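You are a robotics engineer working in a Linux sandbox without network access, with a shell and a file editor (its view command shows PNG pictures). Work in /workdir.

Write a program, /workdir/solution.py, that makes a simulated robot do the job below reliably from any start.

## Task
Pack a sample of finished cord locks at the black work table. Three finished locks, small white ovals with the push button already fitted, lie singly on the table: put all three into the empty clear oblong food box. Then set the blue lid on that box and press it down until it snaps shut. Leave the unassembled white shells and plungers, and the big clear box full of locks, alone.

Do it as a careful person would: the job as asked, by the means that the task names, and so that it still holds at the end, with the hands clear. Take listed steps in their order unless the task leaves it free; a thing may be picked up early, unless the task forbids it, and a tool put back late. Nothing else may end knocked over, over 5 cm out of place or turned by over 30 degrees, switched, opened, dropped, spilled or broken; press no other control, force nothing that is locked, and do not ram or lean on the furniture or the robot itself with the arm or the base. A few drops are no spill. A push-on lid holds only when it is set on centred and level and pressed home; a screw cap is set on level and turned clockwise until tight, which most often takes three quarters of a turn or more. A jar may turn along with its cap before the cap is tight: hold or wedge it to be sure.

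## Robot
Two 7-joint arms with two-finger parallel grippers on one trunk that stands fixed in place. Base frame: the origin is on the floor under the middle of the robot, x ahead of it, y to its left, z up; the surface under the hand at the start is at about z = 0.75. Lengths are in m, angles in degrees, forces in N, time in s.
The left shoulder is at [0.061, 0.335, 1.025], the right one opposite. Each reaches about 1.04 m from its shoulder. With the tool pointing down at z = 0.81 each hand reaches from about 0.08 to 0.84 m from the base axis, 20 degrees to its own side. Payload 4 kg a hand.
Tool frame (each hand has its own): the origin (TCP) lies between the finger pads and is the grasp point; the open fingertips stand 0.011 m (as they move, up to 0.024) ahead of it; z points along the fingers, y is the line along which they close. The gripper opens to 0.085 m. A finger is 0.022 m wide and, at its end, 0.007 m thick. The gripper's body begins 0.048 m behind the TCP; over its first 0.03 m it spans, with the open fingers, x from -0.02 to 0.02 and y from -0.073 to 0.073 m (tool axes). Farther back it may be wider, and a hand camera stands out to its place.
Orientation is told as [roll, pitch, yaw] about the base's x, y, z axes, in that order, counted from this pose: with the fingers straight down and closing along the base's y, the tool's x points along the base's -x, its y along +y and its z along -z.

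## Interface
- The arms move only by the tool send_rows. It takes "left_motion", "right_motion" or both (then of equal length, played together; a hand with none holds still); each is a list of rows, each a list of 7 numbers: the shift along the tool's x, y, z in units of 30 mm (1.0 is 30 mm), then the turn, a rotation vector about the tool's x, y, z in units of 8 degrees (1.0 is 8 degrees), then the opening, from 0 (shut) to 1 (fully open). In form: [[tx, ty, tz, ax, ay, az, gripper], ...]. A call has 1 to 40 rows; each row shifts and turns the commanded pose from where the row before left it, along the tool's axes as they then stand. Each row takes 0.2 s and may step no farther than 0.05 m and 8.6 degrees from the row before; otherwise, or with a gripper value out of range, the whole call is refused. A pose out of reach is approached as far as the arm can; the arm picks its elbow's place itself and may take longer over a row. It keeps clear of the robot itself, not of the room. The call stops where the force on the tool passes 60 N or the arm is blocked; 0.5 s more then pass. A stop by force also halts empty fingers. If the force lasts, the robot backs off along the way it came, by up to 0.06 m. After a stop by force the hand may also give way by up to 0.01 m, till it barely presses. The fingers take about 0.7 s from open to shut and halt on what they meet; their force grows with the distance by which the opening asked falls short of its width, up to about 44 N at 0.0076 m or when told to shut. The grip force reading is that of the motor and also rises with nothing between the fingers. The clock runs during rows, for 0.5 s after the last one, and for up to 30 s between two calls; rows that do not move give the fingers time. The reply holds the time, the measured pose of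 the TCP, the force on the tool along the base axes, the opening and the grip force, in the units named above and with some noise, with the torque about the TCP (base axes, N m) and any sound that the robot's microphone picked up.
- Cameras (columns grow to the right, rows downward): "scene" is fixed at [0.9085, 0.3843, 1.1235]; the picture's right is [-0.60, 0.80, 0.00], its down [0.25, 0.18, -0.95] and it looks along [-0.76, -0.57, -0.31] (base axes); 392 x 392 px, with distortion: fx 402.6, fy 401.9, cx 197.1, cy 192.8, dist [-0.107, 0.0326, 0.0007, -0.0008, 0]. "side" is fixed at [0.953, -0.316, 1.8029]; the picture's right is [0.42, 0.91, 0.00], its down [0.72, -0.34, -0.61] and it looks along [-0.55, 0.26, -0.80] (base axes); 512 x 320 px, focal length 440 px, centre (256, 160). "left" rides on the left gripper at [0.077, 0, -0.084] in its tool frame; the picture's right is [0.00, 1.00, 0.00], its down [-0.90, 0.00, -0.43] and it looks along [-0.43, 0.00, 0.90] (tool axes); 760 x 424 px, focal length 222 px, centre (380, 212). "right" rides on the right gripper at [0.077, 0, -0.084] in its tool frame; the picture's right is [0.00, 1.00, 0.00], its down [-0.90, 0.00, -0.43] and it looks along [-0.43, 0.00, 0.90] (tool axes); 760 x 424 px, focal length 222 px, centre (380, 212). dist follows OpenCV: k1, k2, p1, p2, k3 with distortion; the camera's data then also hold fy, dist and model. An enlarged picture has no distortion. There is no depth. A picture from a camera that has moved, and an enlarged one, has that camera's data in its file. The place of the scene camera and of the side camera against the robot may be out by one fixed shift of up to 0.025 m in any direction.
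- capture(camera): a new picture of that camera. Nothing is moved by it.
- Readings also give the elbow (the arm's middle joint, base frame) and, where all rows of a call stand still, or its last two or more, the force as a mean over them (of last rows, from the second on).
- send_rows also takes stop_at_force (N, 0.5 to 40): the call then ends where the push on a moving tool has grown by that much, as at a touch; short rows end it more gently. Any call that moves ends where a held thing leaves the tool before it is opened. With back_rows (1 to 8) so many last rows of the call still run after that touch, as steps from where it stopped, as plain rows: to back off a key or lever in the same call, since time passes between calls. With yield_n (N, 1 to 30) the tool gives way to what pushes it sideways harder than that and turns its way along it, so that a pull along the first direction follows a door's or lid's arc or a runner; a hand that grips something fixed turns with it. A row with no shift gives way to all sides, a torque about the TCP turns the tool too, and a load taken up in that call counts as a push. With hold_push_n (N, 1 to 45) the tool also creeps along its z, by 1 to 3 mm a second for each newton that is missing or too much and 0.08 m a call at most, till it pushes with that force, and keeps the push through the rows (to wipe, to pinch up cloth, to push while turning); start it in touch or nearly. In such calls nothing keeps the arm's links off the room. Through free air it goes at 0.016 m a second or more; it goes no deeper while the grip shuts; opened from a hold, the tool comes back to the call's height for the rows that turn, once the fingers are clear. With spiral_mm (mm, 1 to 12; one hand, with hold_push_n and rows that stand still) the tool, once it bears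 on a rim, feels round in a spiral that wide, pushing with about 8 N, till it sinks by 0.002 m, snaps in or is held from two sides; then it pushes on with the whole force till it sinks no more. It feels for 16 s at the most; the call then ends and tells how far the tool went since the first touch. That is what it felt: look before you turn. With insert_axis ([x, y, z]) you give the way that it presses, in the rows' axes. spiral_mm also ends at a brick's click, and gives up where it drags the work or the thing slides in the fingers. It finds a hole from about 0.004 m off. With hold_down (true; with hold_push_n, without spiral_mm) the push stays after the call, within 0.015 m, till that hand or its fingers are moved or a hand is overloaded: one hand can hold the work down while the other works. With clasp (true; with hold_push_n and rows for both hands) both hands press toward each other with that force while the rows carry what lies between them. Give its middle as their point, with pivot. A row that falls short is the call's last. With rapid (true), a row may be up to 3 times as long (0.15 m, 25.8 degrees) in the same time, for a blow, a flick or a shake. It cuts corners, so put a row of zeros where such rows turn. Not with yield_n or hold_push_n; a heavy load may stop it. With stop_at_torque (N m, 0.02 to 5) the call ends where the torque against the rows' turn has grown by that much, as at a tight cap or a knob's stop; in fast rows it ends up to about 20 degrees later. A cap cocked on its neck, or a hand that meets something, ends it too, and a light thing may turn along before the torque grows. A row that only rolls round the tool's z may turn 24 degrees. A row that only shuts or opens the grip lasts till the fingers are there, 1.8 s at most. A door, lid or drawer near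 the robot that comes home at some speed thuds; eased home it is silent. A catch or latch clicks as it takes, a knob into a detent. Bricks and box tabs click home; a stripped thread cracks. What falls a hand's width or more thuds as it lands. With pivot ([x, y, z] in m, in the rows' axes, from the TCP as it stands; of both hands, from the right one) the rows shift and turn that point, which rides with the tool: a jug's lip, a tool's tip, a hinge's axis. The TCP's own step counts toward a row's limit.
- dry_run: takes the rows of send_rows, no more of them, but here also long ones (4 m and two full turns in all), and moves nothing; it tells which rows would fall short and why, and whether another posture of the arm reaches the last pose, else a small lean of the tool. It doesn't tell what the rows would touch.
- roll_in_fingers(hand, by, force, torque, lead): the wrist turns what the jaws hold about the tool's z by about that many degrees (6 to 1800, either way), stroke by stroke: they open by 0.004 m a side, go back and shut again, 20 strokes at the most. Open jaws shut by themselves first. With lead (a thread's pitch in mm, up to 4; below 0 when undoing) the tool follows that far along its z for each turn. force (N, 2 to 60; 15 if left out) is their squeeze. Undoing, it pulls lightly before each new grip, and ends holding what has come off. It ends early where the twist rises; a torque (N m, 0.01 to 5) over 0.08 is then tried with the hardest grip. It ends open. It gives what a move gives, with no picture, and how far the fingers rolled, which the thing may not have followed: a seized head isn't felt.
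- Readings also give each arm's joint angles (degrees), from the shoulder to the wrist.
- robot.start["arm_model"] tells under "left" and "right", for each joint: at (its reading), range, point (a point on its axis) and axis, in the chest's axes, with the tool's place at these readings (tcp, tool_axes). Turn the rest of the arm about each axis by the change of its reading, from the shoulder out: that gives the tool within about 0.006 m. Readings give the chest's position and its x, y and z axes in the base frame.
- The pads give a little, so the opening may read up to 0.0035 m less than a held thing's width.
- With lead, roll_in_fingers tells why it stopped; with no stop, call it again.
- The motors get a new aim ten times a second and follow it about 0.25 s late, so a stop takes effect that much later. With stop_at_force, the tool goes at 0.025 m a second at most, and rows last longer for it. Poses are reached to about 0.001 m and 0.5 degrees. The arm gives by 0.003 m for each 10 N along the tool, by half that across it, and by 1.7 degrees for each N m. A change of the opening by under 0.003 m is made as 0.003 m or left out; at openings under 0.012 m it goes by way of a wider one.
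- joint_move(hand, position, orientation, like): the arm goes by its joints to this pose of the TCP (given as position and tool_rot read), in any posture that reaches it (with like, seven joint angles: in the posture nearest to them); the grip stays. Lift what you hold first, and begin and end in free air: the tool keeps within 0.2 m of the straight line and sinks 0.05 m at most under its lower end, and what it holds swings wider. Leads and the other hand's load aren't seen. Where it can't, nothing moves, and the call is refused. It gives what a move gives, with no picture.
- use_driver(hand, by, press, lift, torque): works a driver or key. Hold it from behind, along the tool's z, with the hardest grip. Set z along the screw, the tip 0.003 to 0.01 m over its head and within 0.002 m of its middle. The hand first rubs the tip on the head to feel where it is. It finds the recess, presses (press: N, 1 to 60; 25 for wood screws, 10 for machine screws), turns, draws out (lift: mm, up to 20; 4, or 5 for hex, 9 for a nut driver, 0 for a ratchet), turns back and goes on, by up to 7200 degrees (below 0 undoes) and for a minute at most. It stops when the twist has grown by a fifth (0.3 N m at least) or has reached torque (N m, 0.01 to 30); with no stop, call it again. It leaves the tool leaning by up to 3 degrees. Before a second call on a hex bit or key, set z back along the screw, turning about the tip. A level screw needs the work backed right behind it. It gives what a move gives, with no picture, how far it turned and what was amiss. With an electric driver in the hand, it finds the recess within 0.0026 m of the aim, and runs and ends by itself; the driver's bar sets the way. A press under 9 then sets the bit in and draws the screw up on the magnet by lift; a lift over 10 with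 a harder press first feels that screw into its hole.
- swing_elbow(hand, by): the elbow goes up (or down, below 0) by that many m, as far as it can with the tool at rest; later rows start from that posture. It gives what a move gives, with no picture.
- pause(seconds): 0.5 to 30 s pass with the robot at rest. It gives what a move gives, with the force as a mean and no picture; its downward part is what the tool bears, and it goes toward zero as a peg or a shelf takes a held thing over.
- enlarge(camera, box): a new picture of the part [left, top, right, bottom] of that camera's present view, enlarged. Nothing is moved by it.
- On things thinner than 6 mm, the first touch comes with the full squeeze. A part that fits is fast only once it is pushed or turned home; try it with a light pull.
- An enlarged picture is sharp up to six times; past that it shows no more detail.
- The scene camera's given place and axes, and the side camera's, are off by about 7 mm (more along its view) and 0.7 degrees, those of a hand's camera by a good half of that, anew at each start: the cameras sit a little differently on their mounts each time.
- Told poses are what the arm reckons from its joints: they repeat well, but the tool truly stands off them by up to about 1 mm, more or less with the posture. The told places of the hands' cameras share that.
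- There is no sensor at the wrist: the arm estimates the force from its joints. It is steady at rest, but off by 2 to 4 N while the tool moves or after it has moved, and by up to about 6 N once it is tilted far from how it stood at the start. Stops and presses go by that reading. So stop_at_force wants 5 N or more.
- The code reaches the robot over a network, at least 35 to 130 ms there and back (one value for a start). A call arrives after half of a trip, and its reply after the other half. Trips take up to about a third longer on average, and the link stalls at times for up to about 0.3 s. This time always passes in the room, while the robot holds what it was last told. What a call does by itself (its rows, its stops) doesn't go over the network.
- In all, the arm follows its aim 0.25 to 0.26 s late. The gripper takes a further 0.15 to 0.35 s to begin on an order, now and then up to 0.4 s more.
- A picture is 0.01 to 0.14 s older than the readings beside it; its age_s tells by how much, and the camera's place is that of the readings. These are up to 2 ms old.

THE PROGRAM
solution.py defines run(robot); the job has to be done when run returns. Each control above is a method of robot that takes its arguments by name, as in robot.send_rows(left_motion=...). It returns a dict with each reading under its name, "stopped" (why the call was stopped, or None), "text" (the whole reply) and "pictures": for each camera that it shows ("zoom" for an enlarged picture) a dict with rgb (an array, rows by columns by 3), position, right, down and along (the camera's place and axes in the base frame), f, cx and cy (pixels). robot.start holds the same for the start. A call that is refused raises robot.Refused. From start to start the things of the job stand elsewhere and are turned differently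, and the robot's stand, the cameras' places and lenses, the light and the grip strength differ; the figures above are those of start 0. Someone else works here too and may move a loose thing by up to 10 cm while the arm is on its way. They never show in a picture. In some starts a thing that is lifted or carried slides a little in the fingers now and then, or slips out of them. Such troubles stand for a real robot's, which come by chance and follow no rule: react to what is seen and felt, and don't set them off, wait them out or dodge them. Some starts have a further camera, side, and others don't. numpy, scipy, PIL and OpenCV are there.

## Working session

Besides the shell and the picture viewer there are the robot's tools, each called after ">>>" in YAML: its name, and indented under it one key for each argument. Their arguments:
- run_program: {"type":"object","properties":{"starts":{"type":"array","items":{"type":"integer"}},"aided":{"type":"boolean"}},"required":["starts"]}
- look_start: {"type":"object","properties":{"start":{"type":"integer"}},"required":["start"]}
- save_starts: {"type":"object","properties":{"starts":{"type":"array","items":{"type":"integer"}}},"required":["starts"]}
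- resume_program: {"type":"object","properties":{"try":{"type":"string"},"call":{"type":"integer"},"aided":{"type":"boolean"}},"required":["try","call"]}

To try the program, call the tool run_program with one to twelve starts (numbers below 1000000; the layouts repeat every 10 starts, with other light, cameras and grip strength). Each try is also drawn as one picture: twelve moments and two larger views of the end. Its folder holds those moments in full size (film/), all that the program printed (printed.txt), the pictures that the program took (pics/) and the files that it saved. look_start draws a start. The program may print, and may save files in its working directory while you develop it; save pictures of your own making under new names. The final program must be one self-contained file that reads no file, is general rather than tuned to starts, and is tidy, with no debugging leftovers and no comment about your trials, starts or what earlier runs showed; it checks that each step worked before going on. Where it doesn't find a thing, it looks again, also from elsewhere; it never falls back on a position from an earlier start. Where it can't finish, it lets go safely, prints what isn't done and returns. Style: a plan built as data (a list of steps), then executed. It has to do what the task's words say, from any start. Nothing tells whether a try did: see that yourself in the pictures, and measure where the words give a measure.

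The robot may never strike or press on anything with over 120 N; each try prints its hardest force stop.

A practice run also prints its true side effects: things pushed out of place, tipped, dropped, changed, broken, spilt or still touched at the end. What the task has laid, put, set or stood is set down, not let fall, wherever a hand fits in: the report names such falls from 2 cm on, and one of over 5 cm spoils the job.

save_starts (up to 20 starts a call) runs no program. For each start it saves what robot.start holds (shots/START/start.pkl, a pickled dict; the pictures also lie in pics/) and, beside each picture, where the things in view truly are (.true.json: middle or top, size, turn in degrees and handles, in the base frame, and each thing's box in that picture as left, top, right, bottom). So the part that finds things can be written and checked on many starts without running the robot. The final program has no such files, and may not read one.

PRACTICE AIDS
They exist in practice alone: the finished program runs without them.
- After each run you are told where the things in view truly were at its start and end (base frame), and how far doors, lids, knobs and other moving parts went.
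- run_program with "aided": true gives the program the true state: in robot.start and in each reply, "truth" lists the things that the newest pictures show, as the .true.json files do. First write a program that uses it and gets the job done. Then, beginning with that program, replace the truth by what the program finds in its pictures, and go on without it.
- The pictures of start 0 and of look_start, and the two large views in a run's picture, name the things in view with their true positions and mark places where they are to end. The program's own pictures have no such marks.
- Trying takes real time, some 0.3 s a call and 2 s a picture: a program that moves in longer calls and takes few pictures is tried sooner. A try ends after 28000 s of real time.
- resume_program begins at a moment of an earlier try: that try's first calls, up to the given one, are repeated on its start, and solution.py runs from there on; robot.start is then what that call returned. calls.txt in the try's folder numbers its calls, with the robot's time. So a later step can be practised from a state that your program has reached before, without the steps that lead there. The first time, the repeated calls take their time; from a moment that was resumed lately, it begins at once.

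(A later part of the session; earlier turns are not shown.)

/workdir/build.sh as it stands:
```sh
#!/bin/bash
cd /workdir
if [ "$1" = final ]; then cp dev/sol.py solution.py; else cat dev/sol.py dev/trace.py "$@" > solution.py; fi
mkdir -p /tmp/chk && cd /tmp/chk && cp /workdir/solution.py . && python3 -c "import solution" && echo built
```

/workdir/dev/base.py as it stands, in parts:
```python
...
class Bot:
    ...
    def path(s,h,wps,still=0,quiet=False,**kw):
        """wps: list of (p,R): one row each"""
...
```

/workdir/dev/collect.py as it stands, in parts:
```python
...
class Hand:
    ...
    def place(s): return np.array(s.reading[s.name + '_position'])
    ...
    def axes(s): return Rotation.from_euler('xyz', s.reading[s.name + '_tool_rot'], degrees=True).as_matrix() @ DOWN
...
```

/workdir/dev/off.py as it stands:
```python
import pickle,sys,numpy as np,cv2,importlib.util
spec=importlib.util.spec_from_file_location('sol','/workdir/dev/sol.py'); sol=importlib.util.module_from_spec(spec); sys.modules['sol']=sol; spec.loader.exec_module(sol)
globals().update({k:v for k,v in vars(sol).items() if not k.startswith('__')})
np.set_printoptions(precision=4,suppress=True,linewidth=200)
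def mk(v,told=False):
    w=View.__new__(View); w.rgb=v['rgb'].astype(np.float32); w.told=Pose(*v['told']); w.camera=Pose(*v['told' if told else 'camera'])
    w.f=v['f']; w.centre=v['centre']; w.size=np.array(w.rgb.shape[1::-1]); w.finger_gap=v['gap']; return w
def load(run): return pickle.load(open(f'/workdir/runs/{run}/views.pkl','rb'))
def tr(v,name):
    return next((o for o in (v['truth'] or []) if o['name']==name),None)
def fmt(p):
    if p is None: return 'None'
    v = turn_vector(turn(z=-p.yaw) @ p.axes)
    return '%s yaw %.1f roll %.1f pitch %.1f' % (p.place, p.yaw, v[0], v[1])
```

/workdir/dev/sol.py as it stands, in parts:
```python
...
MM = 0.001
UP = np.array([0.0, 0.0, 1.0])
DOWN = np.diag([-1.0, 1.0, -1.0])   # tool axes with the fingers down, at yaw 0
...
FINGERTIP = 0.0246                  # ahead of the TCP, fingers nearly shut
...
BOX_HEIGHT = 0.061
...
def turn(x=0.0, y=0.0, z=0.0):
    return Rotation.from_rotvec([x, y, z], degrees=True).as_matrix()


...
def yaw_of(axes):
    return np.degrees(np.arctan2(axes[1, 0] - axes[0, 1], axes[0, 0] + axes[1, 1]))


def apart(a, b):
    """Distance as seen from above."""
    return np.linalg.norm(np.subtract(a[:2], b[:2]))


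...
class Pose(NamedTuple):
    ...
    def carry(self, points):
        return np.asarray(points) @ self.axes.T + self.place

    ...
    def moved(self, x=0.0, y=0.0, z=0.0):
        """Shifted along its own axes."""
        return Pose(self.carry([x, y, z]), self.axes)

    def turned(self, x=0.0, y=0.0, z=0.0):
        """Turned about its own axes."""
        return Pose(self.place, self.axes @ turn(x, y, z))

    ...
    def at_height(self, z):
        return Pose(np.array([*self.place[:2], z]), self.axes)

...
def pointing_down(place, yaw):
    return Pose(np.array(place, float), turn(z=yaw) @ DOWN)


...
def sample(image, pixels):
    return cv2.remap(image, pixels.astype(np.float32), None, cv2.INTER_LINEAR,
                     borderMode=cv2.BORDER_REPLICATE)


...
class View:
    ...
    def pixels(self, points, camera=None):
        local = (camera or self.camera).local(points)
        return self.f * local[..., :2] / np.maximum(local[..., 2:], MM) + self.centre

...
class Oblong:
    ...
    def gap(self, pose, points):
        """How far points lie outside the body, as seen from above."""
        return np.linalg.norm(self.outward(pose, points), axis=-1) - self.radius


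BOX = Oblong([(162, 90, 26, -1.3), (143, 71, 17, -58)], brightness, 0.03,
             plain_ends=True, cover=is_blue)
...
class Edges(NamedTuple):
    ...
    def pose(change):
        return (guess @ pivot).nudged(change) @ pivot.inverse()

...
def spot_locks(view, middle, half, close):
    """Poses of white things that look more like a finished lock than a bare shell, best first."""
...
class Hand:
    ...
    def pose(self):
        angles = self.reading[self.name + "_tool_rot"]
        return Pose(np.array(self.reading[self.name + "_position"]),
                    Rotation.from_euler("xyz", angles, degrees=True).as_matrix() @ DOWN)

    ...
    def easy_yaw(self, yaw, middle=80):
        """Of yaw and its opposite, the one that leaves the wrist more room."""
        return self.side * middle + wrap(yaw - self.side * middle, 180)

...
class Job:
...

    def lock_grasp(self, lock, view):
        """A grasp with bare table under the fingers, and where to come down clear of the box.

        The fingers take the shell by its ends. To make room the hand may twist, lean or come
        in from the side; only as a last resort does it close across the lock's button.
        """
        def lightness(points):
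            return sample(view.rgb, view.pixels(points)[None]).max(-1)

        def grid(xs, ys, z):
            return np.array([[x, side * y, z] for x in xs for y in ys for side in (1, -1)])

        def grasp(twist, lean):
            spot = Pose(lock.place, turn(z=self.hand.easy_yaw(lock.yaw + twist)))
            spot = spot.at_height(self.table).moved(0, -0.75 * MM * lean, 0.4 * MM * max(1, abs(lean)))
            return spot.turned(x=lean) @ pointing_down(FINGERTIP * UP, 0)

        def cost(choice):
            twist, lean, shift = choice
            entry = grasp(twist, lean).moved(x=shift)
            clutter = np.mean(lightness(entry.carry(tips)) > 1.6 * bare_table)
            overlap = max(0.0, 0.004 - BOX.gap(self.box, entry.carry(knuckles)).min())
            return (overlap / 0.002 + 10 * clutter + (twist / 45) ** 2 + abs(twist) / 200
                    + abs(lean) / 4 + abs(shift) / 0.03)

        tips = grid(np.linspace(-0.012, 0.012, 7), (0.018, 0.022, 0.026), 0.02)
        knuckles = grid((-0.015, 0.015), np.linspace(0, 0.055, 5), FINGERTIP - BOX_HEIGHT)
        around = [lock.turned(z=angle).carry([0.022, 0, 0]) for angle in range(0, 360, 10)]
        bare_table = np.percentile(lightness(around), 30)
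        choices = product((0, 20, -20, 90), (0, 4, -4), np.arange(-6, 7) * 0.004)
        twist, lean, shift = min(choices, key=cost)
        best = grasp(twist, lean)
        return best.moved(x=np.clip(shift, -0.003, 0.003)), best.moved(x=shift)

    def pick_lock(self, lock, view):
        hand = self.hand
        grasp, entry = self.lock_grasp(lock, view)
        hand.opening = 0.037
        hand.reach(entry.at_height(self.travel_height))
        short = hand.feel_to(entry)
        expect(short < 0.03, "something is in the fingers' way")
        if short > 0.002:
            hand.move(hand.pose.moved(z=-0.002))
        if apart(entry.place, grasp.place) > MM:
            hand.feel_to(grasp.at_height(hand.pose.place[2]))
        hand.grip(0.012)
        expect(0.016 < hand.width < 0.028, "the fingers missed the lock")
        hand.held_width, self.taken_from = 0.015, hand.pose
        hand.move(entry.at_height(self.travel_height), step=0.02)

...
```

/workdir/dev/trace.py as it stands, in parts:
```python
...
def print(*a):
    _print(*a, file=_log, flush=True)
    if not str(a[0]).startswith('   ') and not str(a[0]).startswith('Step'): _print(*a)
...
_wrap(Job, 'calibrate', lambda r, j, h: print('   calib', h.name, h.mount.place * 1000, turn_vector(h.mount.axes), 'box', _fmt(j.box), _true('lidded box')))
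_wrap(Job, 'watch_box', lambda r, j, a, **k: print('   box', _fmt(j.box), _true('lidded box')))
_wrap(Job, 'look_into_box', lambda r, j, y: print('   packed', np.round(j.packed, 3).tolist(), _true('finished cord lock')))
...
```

```bash
cd /workdir && python3 - <<'E'
p='dev/sol.py'; s=open(p).read()
def rep(a,b,n=1):
    global s
    assert s.count(a)==n,(s.count(a),a)
    s=s.replace(a,b)
rep('''            spot = Pose(lock.place, turn(z=self.hand.easy_yaw(lock.yaw + twist)))
            spot = spot.at_height(self.table).moved(0, -0.75 * MM * lean, 0.4 * MM * max(1, abs(lean)))
            return spot.turned(x=lean) @ pointing_down(FINGERTIP * UP, 0)
''','''            spot = Pose(lock.place, turn(z=self.hand.easy_yaw(lock.yaw + twist)))
            spot = spot.at_height(self.table + (0.0015 if lean else 0.0004))
            spot = spot.moved(y=-0.003 * np.sign(lean)).turned(x=lean)
            return spot @ pointing_down(FINGERTIP * UP, 0)
''')
rep('''            return (overlap / 0.002 + 10 * clutter + (twist / 45) ** 2 + abs(twist) / 200
                    + abs(lean) / 4 + abs(shift) / 0.03)
''','''            awkward = twists[twist] + abs(lean) / 4 + abs(shift) / 0.03
            return overlap / 0.002 + 25 * clutter + awkward
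''')
rep('''        choices = product((0, 20, -20, 90), (0, 4, -4), np.arange(-6, 7) * 0.004)
        twist, lean, shift = min(choices, key=cost)
''','''        twists = {0: 0.0, 20: 0.25, -20: 0.25, 90: 4.0}
        twist, lean, shift = min(product(twists, (0, 4, -4), np.arange(-6, 7) * 0.004), key=cost)
''')
open(p,'w').write(s)
E
cat > dev/a_grasp.py <<'E'
import sys,glob; sys.path.insert(0,'/workdir/dev')
from off import *
from off import sol
import types
for run in sorted(glob.glob('/workdir/runs/028_*')+glob.glob('/workdir/runs/035_*')):
    run=run.split('/')[-1]; vs=load(run); box=None
    for v in vs:
        b=tr(v,'lidded box')
        if b: box=Pose(np.array([*b['centre'][:2],0.811]),turn(z=b['yaw']))
        w=mk(v)
        if abs(w.camera.place[2]-0.754-0.21)>0.012 or w.f<300: continue
        ls=[o for o in v['truth'] if o['name']=='finished cord lock' and apart(o['centre'],w.camera.place)<0.04 and o['centre'][2]<0.756]
        if not ls: continue
        found=spot_locks(w,np.array(ls[0]['centre']),0.025,True)
        j=Job.__new__(Job); j.box=box; h=Hand.__new__(Hand); h.side=1 if v['hand']=='left' else -1; j.hand=h
        g,e=j.lock_grasp(found[0],w)
        print(run,v['hand'],ls[0]['centre'],'gap %.0f'%(1000*BOX.gap(box,found[0].place)),'yaw %.0f tilt %.0f'%(yaw_of(g.axes@DOWN),g.tilt),'entry',(e.place-found[0].place)*1000)
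E
python3 dev/a_grasp.py
```

```text
028_start40 right [0.36, -0.21, 0.754] gap 69 yaw 0 tilt 0 entry [ 0.  0. 21.]
028_start40 right [0.44, -0.23, 0.754] gap 102 yaw 0 tilt 0 entry [ 0.  0. 21.]
028_start40 left [0.58, 0.03, 0.754] gap 147 yaw 0 tilt 0 entry [ 0.  0. 21.]
028_start41 right [0.44, -0.18, 0.754] gap 81 yaw 0 tilt 0 entry [ 0.  0. 21.]
028_start41 right [0.36, -0.16, 0.754] gap 100 yaw 0 tilt 0 entry [ 0.  0. 21.]
028_start41 left [0.58, 0.08, 0.754] gap 89 yaw 0 tilt 0 entry [ 0.  0. 21.]
028_start42 right [0.49, -0.13, 0.754] gap 49 yaw -160 tilt 0 entry [-22.5526  -8.2085  21.    ]
028_start42 right [0.41, -0.11, 0.754] gap 61 yaw 0 tilt 0 entry [ 0.  0. 21.]
028_start42 left [0.63, 0.13, 0.754] gap 112 yaw 0 tilt 0 entry [ 0.  0. 21.]
028_start43 right [0.41, -0.16, 0.754] gap 97 yaw 0 tilt 0 entry [ 0.  0. 21.]
028_start43 right [0.49, -0.18, 0.754] gap 59 yaw 0 tilt 0 entry [-4.  0. 21.]
028_start43 left [0.63, 0.08, 0.754] gap 77 yaw 0 tilt 0 entry [ 0.  0. 21.]
028_start44 right [0.36, -0.16, 0.754] gap 85 yaw 0 tilt 0 entry [ 0.  0. 21.]
028_start44 right [0.44, -0.18, 0.754] gap 84 yaw 0 tilt 0 entry [ 0.  0. 21.]
028_start44 left [0.58, 0.08, 0.754] gap 129 yaw 0 tilt 0 entry [ 0.  0. 21.]
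028_start45 right [0.41, -0.16, 0.754] gap 97 yaw 0 tilt 0 entry [ 0.  0. 21.]
028_start45 right [0.49, -0.18, 0.754] gap 103 yaw 0 tilt 0 entry [ 0.  0. 21.]
028_start45 left [0.63, 0.08, 0.754] gap 106 yaw 0 tilt 0 entry [ 0.  0. 21.]
028_start46 right [0.41, -0.16, 0.754] gap 63 yaw 0 tilt 0 entry [ 0.  0. 21.]
028_start46 right [0.49, -0.18, 0.754] gap 62 yaw 0 tilt 0 entry [ 0.  0. 21.]
028_start46 left [0.63, 0.08, 0.754] gap 173 yaw 0 tilt 0 entry [ 0.  0. 21.]
028_start47 right [0.36, -0.16, 0.754] gap 56 yaw -20 tilt 0 entry [ 7.5175 -2.7362 21.    ]
028_start47 right [0.44, -0.18, 0.754] gap 89 yaw 0 tilt 0 entry [ 0.  0. 21.]
028_start47 left [0.58, 0.08, 0.754] gap 146 yaw 0 tilt 0 entry [ 0.  0. 21.]
028_start48 right [0.41, -0.16, 0.754] gap 76 yaw 0 tilt 0 entry [ 0.  0. 21.]
028_start48 right [0.49, -0.18, 0.754] gap 75 yaw 0 tilt 0 entry [ 0.  0. 21.]
028_start48 left [0.63, 0.08, 0.754] gap 124 yaw 0 tilt 0 entry [ 0.  0. 21.]
028_start49 right [0.36, -0.11, 0.754] gap 74 yaw 0 tilt 0 entry [ 0.  0. 21.]
028_start49 right [0.44, -0.13, 0.754] gap 125 yaw 0 tilt 0 entry [ 0.  0. 21.]
028_start49 left [0.58, 0.13, 0.754] gap 192 yaw 0 tilt 0 entry [ 0.  0. 21.]
035_start102 right [0.41, -0.11, 0.754] gap 60 yaw 0 tilt 0 entry [ 0.  0. 21.]
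035_start102 right [0.49, -0.13, 0.754] gap 48 yaw -160 tilt 0 entry [-22.5526  -8.2085  21.    ]
035_start102 left [0.63, 0.13, 0.754] gap 112 yaw 0 tilt 0 entry [ 0.  0. 21.]
035_start107 right [0.36, -0.16, 0.754] gap 54 yaw -20 tilt 0 entry [11.2763 -4.1042 21.    ]
035_start107 right [0.44, -0.18, 0.754] gap 88 yaw 0 tilt 0 entry [ 0.  0. 21.]
035_start107 left [0.58, 0.08, 0.754] gap 145 yaw 0 tilt 0 entry [ 0.  0. 21.]
035_start108 right [0.41, -0.16, 0.754] gap 76 yaw 0 tilt 0 entry [ 0.  0. 21.]
035_start108 right [0.49, -0.18, 0.754] gap 75 yaw 0 tilt 0 entry [ 0.  0. 21.]
035_start108 left [0.63, 0.08, 0.754] gap 126 yaw 0 tilt 0 entry [ 0.  0. 21.]
```

```bash
cd /workdir && python3 - <<'E'
p='dev/sol.py'; s=open(p).read()
a=s.index('    def lock_grasp(self'); b=s.index('    def pick_lock(self')
s=s[:a]+'''    def lock_grasp(self, lock, view):
        """A grasp with bare table under the fingers, and where to come down clear of the box.

        The fingers take the shell by its ends. To make room the hand may twist, lean or come
        in from the side; only as a last resort does it close across the lock's button.
        """
        def lightness(points):
            return sample(view.rgb, view.pixels(points)[None]).max(-1)

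        def grid(xs, ys, z):
            return np.array([[x, side * y, z] for x in xs for y in ys for side in (1, -1)])

        def overlap(pose):
            return max(0.0, 0.003 - BOX.gap(self.box, pose.carry(knuckles)).min())

        def poses(twist, lean, shift):
            spot = Pose(lock.place, turn(z=self.hand.easy_yaw(lock.yaw + twist)))
            spot = spot.at_height(self.table + (0.0015 if lean else 0.0004))
            spot = spot.moved(y=-0.003 * np.sign(lean)).turned(x=lean)
            tool = spot @ pointing_down(FINGERTIP * UP, 0)
            return tool.moved(x=np.clip(shift, -0.003, 0.003)), tool.moved(x=shift)

        def cost(choice):
            twist, lean, shift = choice
            grasp, entry = poses(*choice)
            clutter = np.mean(lightness(entry.carry(tips)) > 1.6 * bare_table)
            awkward = twists[twist] + abs(lean) / 8 + abs(shift) / 0.03
            return overlap(entry) / 0.002 + overlap(grasp) / 0.004 + 25 * clutter + awkward

        tips = grid(np.linspace(-0.012, 0.012, 7), (0.019, 0.0225, 0.026), 0.02)
        knuckles = grid((-0.015, 0.015), np.linspace(0, 0.054, 5), FINGERTIP - BOX_HEIGHT)
        around = [lock.turned(z=angle).carry([0.022, 0, 0]) for angle in range(0, 360, 10)]
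        bare_table = np.percentile(lightness(around), 30)
        twists = {0: 0.0, 20: 0.25, -20: 0.25, 90: 5.0}
        return poses(*min(product(twists, (0, 4, -4), np.arange(-6, 7) * 0.004), key=cost))

'''+s[b:]
open(p,'w').write(s)
E
python3 dev/a_grasp.py | grep -v "yaw 0 tilt 0 entry \[ 0.  0. 21"; cat dev/drop.py dev/cfg.py
```

```text
028_start42 right [0.49, -0.13, 0.754] gap 49 yaw 0 tilt 4 entry [ 0.     -4.716  22.0401]
028_start47 right [0.36, -0.16, 0.754] gap 56 yaw -20 tilt 0 entry [ 3.7588 -1.3681 21.    ]
035_start102 right [0.49, -0.13, 0.754] gap 48 yaw -160 tilt 4 entry [-9.6633 -8.5358 22.0401]
035_start107 right [0.36, -0.16, 0.754] gap 54 yaw 0 tilt 4 entry [ 0.     -4.716  22.0401]

# ======== dev: let go of held things on purpose, to practise the recovery
_D = {'rng': None, 'left': {'lid': _LID_DROPS, 'lock': _LOCK_DROPS}, 'way': None, 'job': None}
_send = _Robot.send_rows
def _drop_send(s, **k):
    job = _D['job']; h = job.hand
    if _D['rng'] is None: _D['rng'] = np.random.default_rng(int(s.start['pictures']['scene']['rgb'].astype(int).sum()) + _SEED)
    key = h and h.name + '_motion'
    kind = h and key in k and {0.006: 'lid', 0.015: 'lock'}.get(h.held_width)
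    if not kind:
        _D['way'] = None
    elif _D['left'][kind] > 0:
        rows = np.array(k[key]); way = np.cumsum(np.linalg.norm(rows[:, :3], axis=1) * 0.03)
        if _D['way'] is None:
            far = apart(h.pose.place if kind == 'lock' else job.lid.place, job.box.place)
            _D['way'] = _D['rng'].uniform(0.03 if far < 0.04 else 0.08, 0.07 + far + (0.07 if far < 0.04 else 0.02))
        if way[-1] > _D['way']:
            at = int(np.argmax(way > _D['way'])); rows = rows[:at + 3]; shut = rows[0, 6]
            rows[at:, 6] = (h.width + 0.012) / 0.085; _D['left'][kind] -= 1; _D['way'] = None
            _send(s, **{key: rows.tolist()}); print('  DROPPED', kind)
            return _send(s, **{key: [[0] * 6 + [shut]] * 3})
        _D['way'] -= way[-1]
    return _send(s, **k)
_Robot.send_rows = _drop_send
_wrap(Job, '__init__', lambda r, j, robot: _D.update(job=j))
if _LOCK_DROPS == 0: PLAN[1:4] = []
if _LID_DROPS == 0: PLAN[4:] = []
_LID_DROPS, _LOCK_DROPS, _SEED = 0, 3, 1
```

```bash
cd /workdir && cat > dev/a_g2.py <<'E'
import sys,glob; sys.path.insert(0,'/workdir/dev')
from off import *
from off import sol
run='035_start102'; vs=load(run)
for v in vs:
    b=tr(v,'lidded box')
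    if b: box=Pose(np.array([*b['centre'][:2],0.811]),turn(z=b['yaw']))
    w=mk(v)
    if abs(w.camera.place[2]-0.754-0.21)>0.012 or w.f<300: continue
    ls=[o for o in v['truth'] if o['name']=='finished cord lock' and apart(o['centre'],w.camera.place)<0.04 and o['centre'][2]<0.756]
    if not ls or abs(ls[0]['centre'][0]-0.49)>0.01: continue
    found=spot_locks(w,np.array(ls[0]['centre']),0.025,True); print(fmt(found[0]))
    j=Job.__new__(Job); j.box=box; h=Hand.__new__(Hand); h.side=-1; j.hand=h
    def mymin(c,key=None,_m=min,**k):
        if key is None or not hasattr(c,'__next__'): return _m(c,key=key,**k) if key is None or callable(key) else _m(c,key)
        c=sorted(c,key=key); print([(x,round(key(x),2)) for x in c[:5]]); print([(x,round(key(x),2)) for x in c if x[0]==0 and x[2]==0]); return c[0]
    sol.min=mymin; j.lock_grasp(found[0],w); del sol.min
    cv2.imwrite('/workdir/dbg/g.png',v['rgb'][...,::-1])
E
python3 dev/a_g2.py
```

```text
[ 0.4906 -0.1294  0.754 ] yaw 0.0 roll 0.0 pitch 0.0
[((20, -4, np.float64(-0.012)), np.float64(1.93)), ((20, -4, np.float64(-0.016)), np.float64(2.07)), ((-20, 4, np.float64(-0.016)), np.float64(2.15)), ((20, -4, np.float64(-0.02)), np.float64(2.2)), ((-20, 4, np.float64(-0.02)), np.float64(2.28))]
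[((0, 4, np.float64(0.0)), np.float64(2.4)), ((0, 0, np.float64(0.0)), np.float64(7.43)), ((0, -4, np.float64(0.0)), np.float64(13.27))]
```

View /workdir/dbg/g.png

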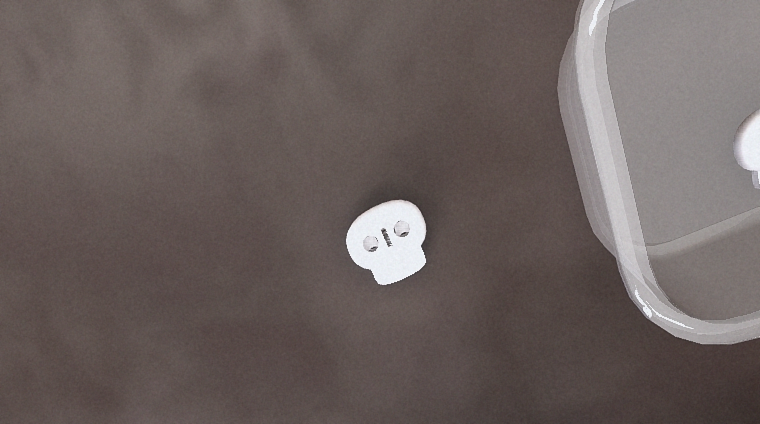

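```bash
cd /workdir && sed -i 's/twists = {0: 0.0, 20: 0.25, -20: 0.25, 90: 5.0}/twists = {0: 0, 20: 1, -20: 1, 90: 5}/; s/return max(0.0, 0.003 - BOX.gap(self.box, pose.carry(knuckles)).min())/return max(0.0, 0.002 - BOX.gap(self.box, pose.carry(knuckles)).min())/' dev/sol.py && python3 dev/a_grasp.py | grep -v "yaw 0 tilt 0 entry \[ 0.  0. 21"; ./build.sh
```

```text
028_start42 right [0.49, -0.13, 0.754] gap 49 yaw 0 tilt 4 entry [ 0.     -4.716  22.0401]
028_start47 right [0.36, -0.16, 0.754] gap 56 yaw 0 tilt 4 entry [ 0.     -4.716  22.0401]
035_start102 right [0.49, -0.13, 0.754] gap 48 yaw 0 tilt 4 entry [ 0.     -4.716  22.0401]
035_start107 right [0.36, -0.16, 0.754] gap 54 yaw 0 tilt 4 entry [ 0.     -4.716  22.0401]
built
```

>>> run_program:
  starts: [62,72,82,67,77]
  aided: true

```text
start 62: the program crashed; ended at 266 s after 112 calls; force stops 0; side effects: lidded box/cap is still touched; picture: runs/038_start62/film.png
truly, at the start (base frame, m): finished cord lock middle [0.63, 0.13, 0.754], turned 90.0 degrees; lidded box middle [0.498, -0.001, 0.78], turned -92.0 degrees; finished cord lock middle [0.49, -0.13, 0.754], turned 90.0 degrees; finished cord lock middle [0.41, -0.11, 0.754], turned 90.0 degrees; cord lock button middle [0.497, -0.13, 0.754], slid to -0.0 (shut 0.0, open 0.004); cord lock button middle [0.417, -0.11, 0.754], slid to -0.0 (shut 0.0, open 0.004); bench scale tare button middle [0.634, -0.085, 0.769], slid to -0.0 (shut 0.0, open 0.002); parts scoop middle [0.698, -0.162, 0.771], turned -180.0 degrees; spring stock bag middle [0.672, -0.345, 0.761]; lid middle [0.51, 0.221, 0.763], turned 90.0 degrees; bench scale middle [0.72, -0.03, 0.759], turned -90.0 degrees; shell stock bag middle [0.669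, -0.451, 0.766]; clear cup middle [0.805, -0.365, 0.785], turned 90.0 degrees; purple cord bag middle [0.876, -0.217, 0.785]; cord lock button middle [0.637, 0.13, 0.754], slid to -0.0 (shut 0.0, open 0.004); long lilac cord middle [0.874, -0.217, 0.778]
truly, at the end (base frame, m): finished cord lock middle [0.486, 0.022, 0.758], turned -93.0 degrees; lidded box middle [0.499, 0.002, 0.78], turned -92.0 degrees; finished cord lock middle [0.512, 0.02, 0.758], turned -115.0 degrees; finished cord lock middle [0.511, -0.02, 0.758], turned 84.0 degrees; lid middle [0.515, 0.036, 0.848], turned 88.0 degrees; cord lock button middle [0.48, 0.022, 0.758], slid to -0.0 (shut 0.0, open 0.004); cord lock button middle [0.506, 0.023, 0.758], slid to -0.0 (shut 0.0, open 0.004); cord lock button middle [0.518, -0.021, 0.758], slid to -0.0 (shut 0.0, open 0.004); bench scale tare button middle [0.634, -0.085, 0.769], slid to -0.0 (shut 0.0, open 0.002); bench scale middle [0.72, -0.03, 0.759], turned -90.0 degrees; parts scoop middle [0.698, -0.162, 0.771], turned -180.0 degrees; work lamp middle [0.88, 0.111, 0.978], turned 0.0 degrees; shell stock bag middle [0.669, -0.451, 0.766]; spring stock bag middle [0.672, -0.345, 0.761]
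truly, parts that move: cord lock button slides from 0 (shut) to 4 (open) mm: -0 at the start, -0 to 0.6 on the way, -0 at the end; bench scale tare button slides from 0 (shut) to 2 (open) mm: -0 at the start, -0 to -0 on the way, -0 at the end; work lamp switch slides from 0 (shut) to 2 (open) mm: -0 at the start, -0 to -0 on the way, -0 at the end
  Setback: it slipped out of the fingers.
  Setback: it slipped out of the fingers.
Traceback (most recent call last):
  File "solution.py", line 1200, in run
    try: _run(_Robot(robot))
         ~~~~^^^^^^^^^^^^^^^
  File "solution.py", line 1145, in run
    attempt(job, step.act)
    ~~~~~~~^^^^^^^^^^^^^^^
  File "solution.py", line 1133, in attempt
    return action(job)
  File "solution.py", line 1050, in set_lid
    if not self.hook_lid(side):
           ~~~~~~~~~~~~~^^^^^^
  File "solution.py", line 1033, in hook_lid
    self.watch_box(lambda: self.bring_lid(self.seat().moved(*hover), held), -side * 0.12)
    ~~~~~~~~~~~~~~^^^^^^^^^^^^^^^^^^^^^^^^^^^^^^^^^^^^^^^^^^^^^^^^^^^^^^^^^^^^^^^^^^^^^^^
  File "solution.py", line 1185, in g
    r = f(*a, **k); after(r, *a, **k); return r
                    ~~~~~^^^^^^^^^^^^
TypeError: <lambda>() takes 3 positional arguments but 4 were given

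start 72: the program crashed; ended at 185 s after 80 calls; force stops 0; side effects: lidded box/cap is still touched; picture: runs/038_start72/film.png
truly, at the start (base frame, m): finished cord lock middle [0.63, 0.13, 0.754], turned 90.0 degrees; lidded box middle [0.498, -0.001, 0.78], turned -92.0 degrees; finished cord lock middle [0.49, -0.13, 0.754], turned 90.0 degrees; finished cord lock middle [0.41, -0.11, 0.754], turned 90.0 degrees; lid middle [0.51, 0.221, 0.763], turned 90.0 degrees; cord lock button middle [0.417, -0.11, 0.754], slid to -0.0 (shut 0.0, open 0.004); cord lock button middle [0.497, -0.13, 0.754], slid to -0.0 (shut 0.0, open 0.004); bench scale tare button middle [0.634, -0.085, 0.769], slid to -0.0 (shut 0.0, open 0.002); cord lock button middle [0.637, 0.13, 0.754], slid to -0.0 (shut 0.0, open 0.004); parts scoop middle [0.698, -0.162, 0.771], turned -180.0 degrees; bench scale middle [0.72, -0.03, 0.759], turned -90.0 degrees; spring stock bag middle [0.672, -0.345, 0.761]
truly, at the end (base frame, m): finished cord lock middle [0.515, 0.016, 0.758], turned -94.0 degrees; lidded box middle [0.498, -0.003, 0.78], turned -92.0 degrees; finished cord lock middle [0.484, 0.017, 0.758], turned 88.0 degrees; finished cord lock middle [0.511, -0.025, 0.758], turned 85.0 degrees; lid middle [0.515, 0.031, 0.848], turned 88.0 degrees; cord lock button middle [0.49, 0.017, 0.758], slid to -0.0 (shut 0.0, open 0.004); cord lock button middle [0.508, 0.016, 0.758], slid to -0.0 (shut 0.0, open 0.004); cord lock button middle [0.518, -0.026, 0.758], slid to -0.0 (shut 0.0, open 0.004); bench scale tare button middle [0.634, -0.085, 0.769], slid to -0.0 (shut 0.0, open 0.002); bench scale middle [0.72, -0.03, 0.759], turned -90.0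 degrees; parts scoop middle [0.698, -0.162, 0.771], turned -180.0 degrees; work lamp middle [0.88, 0.111, 0.978], turned 0.0 degrees; spring stock bag middle [0.672, -0.345, 0.761]; shell stock bag middle [0.669, -0.451, 0.766]
truly, parts that move: cord lock button slides from 0 (shut) to 4 (open) mm: -0 at the start, -0 to -0 on the way, -0 at the end; bench scale tare button slides from 0 (shut) to 2 (open) mm: -0 at the start, -0 to -0 on the way, -0 at the end
Traceback (most recent call last):
  File "solution.py", line 1200, in run
    try: _run(_Robot(robot))
         ~~~~^^^^^^^^^^^^^^^
  File "solution.py", line 1145, in run
    attempt(job, step.act)
    ~~~~~~~^^^^^^^^^^^^^^^
  File "solution.py", line 1133, in attempt
    return action(job)
  File "solution.py", line 1050, in set_lid
    if not self.hook_lid(side):
           ~~~~~~~~~~~~~^^^^^^
  File "solution.py", line 1033, in hook_lid
    self.watch_box(lambda: self.bring_lid(self.seat().moved(*hover), held), -side * 0.12)
    ~~~~~~~~~~~~~~^^^^^^^^^^^^^^^^^^^^^^^^^^^^^^^^^^^^^^^^^^^^^^^^^^^^^^^^^^^^^^^^^^^^^^^
  File "solution.py", line 1185, in g
    r = f(*a, **k); after(r, *a, **k); return r
                    ~~~~~^^^^^^^^^^^^
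TypeError: <lambda>() takes 3 positional arguments but 4 were given

start 82: the program crashed; ended at 360 s after 146 calls; force stops 0; side effects: lidded box/cap is still touched; picture: runs/038_start82/film.png
truly, at the start (base frame, m): finished cord lock middle [0.63, 0.13, 0.754], turned 90.0 degrees; lidded box middle [0.498, -0.001, 0.78], turned -92.0 degrees; finished cord lock middle [0.49, -0.13, 0.754], turned 90.0 degrees; finished cord lock middle [0.41, -0.11, 0.754], turned 90.0 degrees; lid middle [0.51, 0.22, 0.763], turned 90.0 degrees; cord lock button middle [0.497, -0.13, 0.754], slid to -0.0 (shut 0.0, open 0.004); cord lock button middle [0.417, -0.11, 0.754], slid to -0.0 (shut 0.0, open 0.004); bench scale tare button middle [0.634, -0.085, 0.769], slid to -0.0 (shut 0.0, open 0.002); parts scoop middle [0.698, -0.162, 0.771], turned 180.0 degrees; spring stock bag middle [0.672, -0.345, 0.761]; cord lock button middle [0.637, 0.13, 0.754], slid to -0.0 (shut 0.0, open 0.004); bench scale middle [0.72, -0.03, 0.759], turned -90.0 degrees; shell stock bag middle [0.669, -0.452, 0.766]; clear cup middle [0.805, -0.365, 0.785], turned 90.0 degrees
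truly, at the end (base frame, m): finished cord lock middle [0.485, 0.022, 0.758], turned -93.0 degrees; lidded box middle [0.499, 0.004, 0.78], turned -92.0 degrees; finished cord lock middle [0.509, 0.021, 0.758], turned -114.0 degrees; finished cord lock middle [0.511, -0.015, 0.758], turned 87.0 degrees; lid middle [0.516, 0.04, 0.846], turned 88.0 degrees; cord lock button middle [0.479, 0.023, 0.758], slid to -0.0 (shut 0.0, open 0.004); cord lock button middle [0.503, 0.024, 0.758], slid to -0.0 (shut 0.0, open 0.004); cord lock button middle [0.518, -0.015, 0.758], slid to -0.0 (shut 0.0, open 0.004); bench scale tare button middle [0.634, -0.085, 0.769], slid to -0.0 (shut 0.0, open 0.002); bench scale middle [0.72, -0.03, 0.759], turned -90.0 degrees; parts scoop middle [0.698, -0.162, 0.771], turned 180.0 degrees; work lamp middle [0.88, 0.111, 0.978], turned 0.0 degrees; shell stock bag middle [0.669, -0.452, 0.766]; spring stock bag middle [0.672, -0.345, 0.761]
truly, parts that move: cord lock button slides from 0 (shut) to 4 (open) mm: -0 at the start, -0 to 0.4 on the way, -0 at the end; bench scale tare button slides from 0 (shut) to 2 (open) mm: -0 at the start, -0 to -0 on the way, -0 at the end; work lamp switch slides from 0 (shut) to 2 (open) mm: -0 at the start, -0 to -0 on the way, -0 at the end
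  Setback: it slipped out of the fingers.
  Setback: the fingers missed the lock.
  Setback: the fingers missed the lock.
  Setback: the fingers missed the lock.
Traceback (most recent call last):
  File "solution.py", line 1200, in run
    try: _run(_Robot(robot))
         ~~~~^^^^^^^^^^^^^^^
  File "solution.py", line 1145, in run
    attempt(job, step.act)
    ~~~~~~~^^^^^^^^^^^^^^^
  File "solution.py", line 1133, in attempt
    return action(job)
  File "solution.py", line 1050, in set_lid
    if not self.hook_lid(side):
           ~~~~~~~~~~~~~^^^^^^
  File "solution.py", line 1033, in hook_lid
    self.watch_box(lambda: self.bring_lid(self.seat().moved(*hover), held), -side * 0.12)
    ~~~~~~~~~~~~~~^^^^^^^^^^^^^^^^^^^^^^^^^^^^^^^^^^^^^^^^^^^^^^^^^^^^^^^^^^^^^^^^^^^^^^^
  File "solution.py", line 1185, in g
    r = f(*a, **k); after(r, *a, **k); return r
                    ~~~~~^^^^^^^^^^^^
TypeError: <lambda>() takes 3 positional arguments but 4 were given

start 67: the program crashed; ended at 215 s after 97 calls; force stops 0; side effects: lidded box/cap is still touched; picture: runs/038_start67/film.png
truly, at the start (base frame, m): finished cord lock middle [0.58, 0.08, 0.754], turned 90.0 degrees; lidded box middle [0.395, -0.053, 0.78], turned -170.0 degrees; finished cord lock middle [0.44, -0.18, 0.754], turned 90.0 degrees; finished cord lock middle [0.36, -0.16, 0.754], turned 90.0 degrees; lid middle [0.46, 0.171, 0.763], turned 90.0 degrees; cord lock button middle [0.447, -0.18, 0.754], slid to -0.0 (shut 0.0, open 0.004); cord lock button middle [0.367, -0.16, 0.754], slid to -0.0 (shut 0.0, open 0.004); cord lock button middle [0.587, 0.08, 0.754], slid to -0.0 (shut 0.0, open 0.004); bench scale tare button middle [0.584, -0.135, 0.769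], slid to -0.0 (shut 0.0, open 0.002); parts scoop middle [0.648, -0.212, 0.771], turned -180.0 degrees
truly, at the end (base frame, m): finished cord lock middle [0.414, -0.037, 0.758], turned -167.0 degrees; lidded box middle [0.395, -0.053, 0.78], turned -170.0 degrees; finished cord lock middle [0.379, -0.072, 0.758], turned 10.0 degrees; finished cord lock middle [0.375, -0.045, 0.758], turned 4.0 degrees; lid middle [0.431, -0.062, 0.845], turned 10.0 degrees; bench scale tare button middle [0.584, -0.135, 0.769], slid to -0.0 (shut 0.0, open 0.002); bench scale middle [0.67, -0.08, 0.759], turned -90.0 degrees; parts scoop middle [0.648, -0.212, 0.771], turned -180.0 degrees; spring stock bag middle [0.622, -0.395, 0.761]; shell stock bag middle [0.619, -0.501, 0.766]; work lamp middle [0.83, 0.061, 0.978], turned 0.0 degrees
truly, parts that move: cord lock button slides from 0 (shut) to 4 (open) mm: -0 at the start, -0 to -0 on the way, -0 at the end; bench scale tare button slides from 0 (shut) to 2 (open) mm: -0 at the start, -0 to -0 on the way, -0 at the end; work lamp switch slides from 0 (shut) to 2 (open) mm: -0 at the start, -0 to -0 on the way, -0 at the end
  Setback: it slipped out of the fingers.
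Traceback (most recent call last):
  File "solution.py", line 1200, in run
    try: _run(_Robot(robot))
         ~~~~^^^^^^^^^^^^^^^
  File "solution.py", line 1145, in run
    attempt(job, step.act)
    ~~~~~~~^^^^^^^^^^^^^^^
  File "solution.py", line 1133, in attempt
    return action(job)
  File "solution.py", line 1050, in set_lid
    if not self.hook_lid(side):
           ~~~~~~~~~~~~~^^^^^^
  File "solution.py", line 1033, in hook_lid
    self.watch_box(lambda: self.bring_lid(self.seat().moved(*hover), held), -side * 0.12)
    ~~~~~~~~~~~~~~^^^^^^^^^^^^^^^^^^^^^^^^^^^^^^^^^^^^^^^^^^^^^^^^^^^^^^^^^^^^^^^^^^^^^^^
  File "solution.py", line 1185, in g
    r = f(*a, **k); after(r, *a, **k); return r
                    ~~~~~^^^^^^^^^^^^
TypeError: <lambda>() takes 3 positional arguments but 4 were given

start 77: the program crashed; ended at 215 s after 97 calls; force stops 0; side effects: lidded box/cap is still touched; picture: runs/038_start77/film.png
truly, at the start (base frame, m): finished cord lock middle [0.58, 0.08, 0.754], turned 90.0 degrees; lidded box middle [0.395, -0.053, 0.78], turned -170.0 degrees; finished cord lock middle [0.44, -0.18, 0.754], turned 90.0 degrees; finished cord lock middle [0.36, -0.16, 0.754], turned 90.0 degrees; lid middle [0.46, 0.171, 0.763], turned 90.0 degrees; cord lock button middle [0.587, 0.08, 0.754], slid to -0.0 (shut 0.0, open 0.004); cord lock button middle [0.447, -0.18, 0.754], slid to -0.0 (shut 0.0, open 0.004); cord lock button middle [0.367, -0.16, 0.754], slid to -0.0 (shut 0.0, open 0.004); bench scale tare button middle [0.584, -0.135, 0.769], slid to -0.0 (shut 0.0, open 0.002); parts scoop middle [0.648, -0.212, 0.771], turned -180.0 degrees; work lamp middle [0.83, 0.061, 0.978], turned 0.0 degrees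; bench scale middle [0.67, -0.08, 0.759], turned -90.0 degrees
truly, at the end (base frame, m): finished cord lock middle [0.406, -0.035, 0.758], turned -170.0 degrees; lidded box middle [0.39, -0.053, 0.78], turned -170.0 degrees; finished cord lock middle [0.372, -0.071, 0.758], turned 9.0 degrees; finished cord lock middle [0.41, -0.06, 0.758], turned 11.0 degrees; lid middle [0.426, -0.061, 0.846], turned 10.0 degrees; cord lock button middle [0.412, -0.067, 0.758], slid to -0.0 (shut 0.0, open 0.004); bench scale tare button middle [0.584, -0.135, 0.769], slid to -0.0 (shut 0.0, open 0.002); bench scale middle [0.67, -0.08, 0.759], turned -90.0 degrees; parts scoop middle [0.648, -0.212, 0.771], turned -180.0 degrees; spring stock bag middle [0.622, -0.395, 0.761]; shell stock bag middle [0.619, -0.501, 0.766]; work lamp middle [0.83, 0.061, 0.978], turned 0.0 degrees
truly, parts that move: cord lock button slides from 0 (shut) to 4 (open) mm: -0 at the start, -0 to -0 on the way, -0 at the end; bench scale tare button slides from 0 (shut) to 2 (open) mm: -0 at the start, -0 to -0 on the way, -0 at the end; work lamp switch slides from 0 (shut) to 2 (open) mm: -0 at the start, -0 to -0 on the way, -0 at the end
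  Setback: it slipped out of the fingers.
Traceback (most recent call last):
  File "solution.py", line 1200, in run
    try: _run(_Robot(robot))
         ~~~~^^^^^^^^^^^^^^^
  File "solution.py", line 1145, in run
    attempt(job, step.act)
    ~~~~~~~^^^^^^^^^^^^^^^
  File "solution.py", line 1133, in attempt
    return action(job)
  File "solution.py", line 1050, in set_lid
    if not self.hook_lid(side):
           ~~~~~~~~~~~~~^^^^^^
  File "solution.py", line 1033, in hook_lid
    self.watch_box(lambda: self.bring_lid(self.seat().moved(*hover), held), -side * 0.12)
    ~~~~~~~~~~~~~~^^^^^^^^^^^^^^^^^^^^^^^^^^^^^^^^^^^^^^^^^^^^^^^^^^^^^^^^^^^^^^^^^^^^^^^
  File "solution.py", line 1185, in g
    r = f(*a, **k); after(r, *a, **k); return r
                    ~~~~~^^^^^^^^^^^^
TypeError: <lambda>() takes 3 positional arguments but 4 were given
```

```bash
cd /workdir && sed -i "s/lambda r, j, a, \*\*k: print('   box'/lambda r, j, *a, **k: print('   box'/" dev/trace.py; for s in 62 72 82 67 77; do echo == $s; grep -v "^     fit\|   box\|packed\|calib" runs/038_start$s/trace.txt | awk '/^   lock/{p=9} p>0{print; p--} /Setback/{print "   >>>" $0}' | cut -c1-150 | grep -A8 "22.0\|23\.[0-9]*\]\|0.022" | head -24; done
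```

```text
== 62
   lock [ 0.4904 -0.1304  0.7541] yaw 0.0 roll 0.0 pitch 0.0 grasp yaw 0 entry [ 0.     -0.0047  0.0221] [('finished', [0.63, 0.13, 0.754], 90.0, 90),
    t72.9 r n6 [0.4904, -0.135, 0.8708] [3.8, 0.0, 0.4] F [0.1, 0.6, -0.1] w 0.0368   
    t78.6 r n26 [0.4898, -0.1346, 0.7771] [3.9, 0.0, -0.2] F [0.3, 0.3, 0.4] w 0.0368 {'stop_at_force': 6.0}  
   felt 1.2 mm short t 78.6 [ 0.4898 -0.1346  0.7771] [0.3, 0.3, 0.4]
    t80.2 r n3 [0.4903, -0.1339, 0.7789] [4.0, -0.1, -0.2] F [-0.5, 0.6, 3.9] w 0.0228   
   grip 0.012 -> 0.0228 28.1 [-0.5, 0.6, 3.9]
    t81.0 r n7 [0.4901, -0.135, 0.8089] [3.8, -0.1, -0.2] F [0.6, -0.1, -0.1] w 0.0115  stopped in row 2 (right hand): the held thing left the tool; t
  Setback: it slipped out of the fingers.
   >>>  Setback: it slipped out of the fingers.
    t82.5 r n3 [0.4904, -0.135, 0.809] [3.8, 0.0, -0.2] F [0.5, 0.1, -0.2] w 0.0237   
   lock [0.6302 0.1309 0.7541] yaw 0.0 roll 0.0 pitch 0.0 grasp yaw 0 entry [0.     0.     0.0215] [('finished', [0.63, 0.13, 0.754], 90.0, 90), ('fin
    t121.1 l n6 [0.6306, 0.1302, 0.8722] [0.1, -0.1, 0.2] F [2.8, 0.5, -1.8] w 0.0373   
    t126.9 l n26 [0.63, 0.1302, 0.7743] [0.1, 0.1, 0.2] F [0.5, 2.5, 0.7] w 0.0373 {'stop_at_force': 6.0}  
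   felt 1.5 mm short t 126.9 [0.63   0.1302 0.7743] [0.5, 2.5, 0.7]
--
   lock [ 0.4916 -0.1256  0.7545] yaw 6.0 roll 0.0 pitch 0.0 grasp yaw 6 entry [-0.0194 -0.0068  0.022 ] [('finished', [0.486, 0.021, 0.758], -93.0, 9
    t163.9 r n7 [0.473, -0.1325, 0.8713] [4.1, 0.1, 5.8] F [1.6, 0.1, -1.1] w 0.0373   
    t169.7 r n26 [0.4725, -0.1318, 0.7771] [4.1, 0.2, 6.2] F [0.7, 0.8, 0.2] w 0.0373 {'stop_at_force': 6.0}  
   felt 0.9 mm short t 169.7 [ 0.4725 -0.1318  0.7771] [0.7, 0.8, 0.2]
    t172.2 r n10 [0.4888, -0.1312, 0.7772] [4.0, -0.3, 5.7] F [-1.0, 1.5, 0.8] w 0.0373 {'stop_at_force': 6.0}  
   felt 0.7 mm short t 172.2 [ 0.4888 -0.1312  0.7772] [-1.0, 1.5, 0.8]
    t173.8 r n3 [0.489, -0.1306, 0.779] [4.2, -0.4, 5.7] F [-0.9, 2.0, 3.9] w 0.0228   
   grip 0.012 -> 0.0228 25.8 [-0.9, 2.0, 3.9]
    t174.8 r n7 [0.4828, -0.1312, 0.8097] [3.7, -0.1, 6.2] F [1.2, 1.0, -1.3] w 0.0124  stopped in row 2 (right hand): the held thing left the tool; t
== 72
== 82
   lock [ 0.4898 -0.1298  0.7535] yaw 0.0 roll 0.0 pitch 0.0 grasp yaw 0 entry [ 0.     -0.0047  0.022 ] [('finished', [0.63, 0.13, 0.754], 90.0, 90),
    t73.6 r n6 [0.4893, -0.1346, 0.8704] [3.9, -0.2, -0.1] F [-1.8, -0.7, 1.0] w 0.0367   
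    t79.3 r n26 [0.4892, -0.1334, 0.7762] [4.0, 0.4, -0.1] F [2.4, -1.3, -0.1] w 0.0367 {'stop_at_force': 6.0}  
   felt 1.5 mm short t 79.3 [ 0.4892 -0.1334  0.7762] [2.4, -1.3, -0.1]
    t80.9 r n3 [0.4896, -0.1331, 0.7787] [4.3, 0.1, 0.0] F [-0.6, -0.6, 4.9] w 0.0228   
   grip 0.012 -> 0.0228 26.4 [-0.6, -0.6, 4.9]
    t81.8 r n7 [0.4891, -0.1339, 0.8041] [4.1, 0.2, -0.1] F [3.0, -1.7, -1.0] w 0.0115  stopped in row 2 (right hand): the held thing left the tool; t
  Setback: it slipped out of the fingers.
   >>>  Setback: it slipped out of the fingers.
    t83.3 r n3 [0.4893, -0.1343, 0.8044] [4.1, 0.2, -0.1] F [2.5, -1.8, -1.6] w 0.0235   
   lock [0.6296 0.1288 0.7535] yaw 0.0 roll 0.0 pitch 0.0 grasp yaw 0 entry [0.     0.     0.0221] [('finished', [0.63, 0.13, 0.754], 90.0, 90), ('fin
    t122.1 l n6 [0.6307, 0.1284, 0.8716] [-0.3, -0.1, 0.4] F [2.4, 1.1, 0.1] w 0.0367   
    t127.9 l n26 [0.6278, 0.1281, 0.7765] [-0.1, 0.4, 0.0] F [-0.5, 1.0, -1.6] w 0.0367 {'stop_at_force': 6.0}  
   felt 2.2 mm short t 127.9 [0.6278 0.1281 0.7765] [-0.5, 1.0, -1.6]
    t129.0 l n3 [0.6283, 0.1281, 0.7787] [-0.1, 0.4, 0.0] F [0.5, 0.4, -0.6] w 0.0367   
    t130.6 l n3 [0.6292, 0.1286, 0.7814] [0.3, 0.0, 0.0] F [0.0, 0.2, 2.9] w 0.0115   
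   grip 0.012 -> 0.0115 0.1 [0.0, 0.2, 2.9]
  Setback: the fingers missed the lock.
   >>>  Setback: the fingers missed the lock.
--
   lock [ 0.4913 -0.1235  0.7543] yaw 0.0 roll 0.0 pitch 0.0 grasp yaw -160 entry [-0.0209 -0.0126  0.022 ] [('finished', [0.485, 0.017, 0.758], -93.0
    t226.1 r n20 [0.4707, -0.1364, 0.8713] [-4.1, 0.2, -159.8] F [1.3, -1.1, -0.6] w 0.0367   
    t231.9 r n26 [0.4705, -0.1354, 0.7776] [-3.7, -0.2, -160.2] F [-1.1, -0.6, -1.8] w 0.0367 {'stop_at_force': 6.0}  
   felt 1.4 mm short t 231.9 [ 0.4705 -0.1354  0.7776] [-1.1, -0.6, -1.8]
== 67
   lock [ 0.3599 -0.161   0.7538] yaw 0.0 roll 0.0 pitch 0.0 grasp yaw 0 entry [ 0.     -0.0047  0.022 ] [('finished', [0.58, 0.08, 0.754], 90.0, 90),
    t42.4 r n6 [0.36, -0.1662, 0.8703] [3.8, -0.2, 0.1] F [0.5, 1.3, 0.4] w 0.0367   
    t48.1 r n26 [0.36, -0.1658, 0.7762] [4.1, 0.3, 0.0] F [0.4, 0.8, 0.3] w 0.0367 {'stop_at_force': 6.0}  
   felt 0.4 mm short t 48.1 [ 0.36   -0.1658  0.7762] [0.4, 0.8, 0.3]
    t49.7 r n3 [0.3599, -0.1654, 0.7775] [4.1, 0.2, 0.0] F [-1.0, 1.6, 3.0] w 0.0238   
   grip 0.012 -> 0.0238 25.9 [-1.0, 1.6, 3.0]
    t50.6 r n7 [0.3596, -0.1657, 0.813] [4.2, 0.0, -0.1] F [2.3, 2.2, -0.4] w 0.0061  stopped in row 3 (right hand): the held thing left the tool; the
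  Setback: it slipped out of the fingers.
   >>>  Setback: it slipped out of the fingers.
== 77
   lock [ 0.3605 -0.1595  0.7542] yaw 0.0 roll 0.0 pitch 0.0 grasp yaw 0 entry [ 0.     -0.0047  0.022 ] [('finished', [0.58, 0.08, 0.754], 90.0, 90),
    t42.5 r n6 [0.3604, -0.164, 0.8709] [4.0, -0.3, 0.0] F [0.2, -0.4, 0.5] w 0.0367   
    t48.3 r n26 [0.3606, -0.1628, 0.7766] [3.6, 0.1, -0.1] F [0.1, -0.3, 0.7] w 0.0367 {'stop_at_force': 6.0}  
   felt 1.5 mm short t 48.3 [ 0.3606 -0.1628  0.7766] [0.1, -0.3, 0.7]
    t49.8 r n3 [0.3608, -0.1627, 0.7784] [3.9, 0.2, 0.1] F [0.4, -0.2, 3.6] w 0.0227   
   grip 0.012 -> 0.0227 21.3 [0.4, -0.2, 3.6]
    t50.6 r n7 [0.3609, -0.1637, 0.8093] [3.9, 0.1, 0.0] F [0.3, -0.3, -0.5] w 0.0115  stopped in row 2 (right hand): the held thing left the tool; th
  Setback: it slipped out of the fingers.
   >>>  Setback: it slipped out of the fingers.
    t52.2 r n3 [0.3608, -0.1637, 0.8089] [3.9, 0.2, 0.0] F [-0.3, -0.3, -0.3] w 0.0234   
   lock [ 0.44   -0.1799  0.7542] yaw 0.0 roll 0.0 pitch 0.0 grasp yaw 0 entry [0.    0.    0.021] [('finished', [0.58, 0.08, 0.754], 90.0, 90), ('fin
    t72.8 r n6 [0.4398, -0.18, 0.8705] [0.1, 0.0, -0.2] F [1.4, 0.2, 0.8] w 0.0367   
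    t78.5 r n26 [0.4394, -0.18, 0.7754] [0.1, 0.1, 0.2] F [0.7, -1.1, 1.2] w 0.0367 {'stop_at_force': 6.0}  
   felt 0.7 mm short t 78.5 [ 0.4394 -0.18    0.7754] [0.7, -1.1, 1.2]
--
   lock [ 0.3606 -0.1537  0.7543] yaw 0.0 roll 0.0 pitch 0.0 grasp yaw 0 entry [ 0.008  -0.0047  0.022 ] [('finished', [0.406, -0.035, 0.758], -170.0,
    t162.3 r n6 [0.3683, -0.1591, 0.8714] [3.8, 0.0, 0.1] F [-0.5, -0.3, 1.7] w 0.0367   
    t168.0 r n26 [0.3689, -0.1581, 0.7753] [4.2, 0.4, -0.4] F [0.6, 1.1, 1.4] w 0.0367 {'stop_at_force': 6.0}  
   felt 1.2 mm short t 168.0 [ 0.3689 -0.1581  0.7753] [0.6, 1.1, 1.4]
    t169.8 r n6 [0.3637, -0.1585, 0.7751] [3.8, 0.0, 0.1] F [0.4, -0.4, 0.1] w 0.0367 {'stop_at_force': 6.0}  
   felt 0.2 mm short t 169.8 [ 0.3637 -0.1585  0.7751] [0.4, -0.4, 0.1]
    t171.3 r n3 [0.3637, -0.1585, 0.7752] [3.8, 0.0, 0.1] F [-0.8, -0.3, 0.8] w 0.0241   
   grip 0.012 -> 0.0241 21.9 [-0.8, -0.3, 0.8]
    t173.4 r n7 [0.3673, -0.1586, 0.8711] [4.2, -0.4, 0.1] F [-0.3, -0.2, 0.0] w 0.0241   
```

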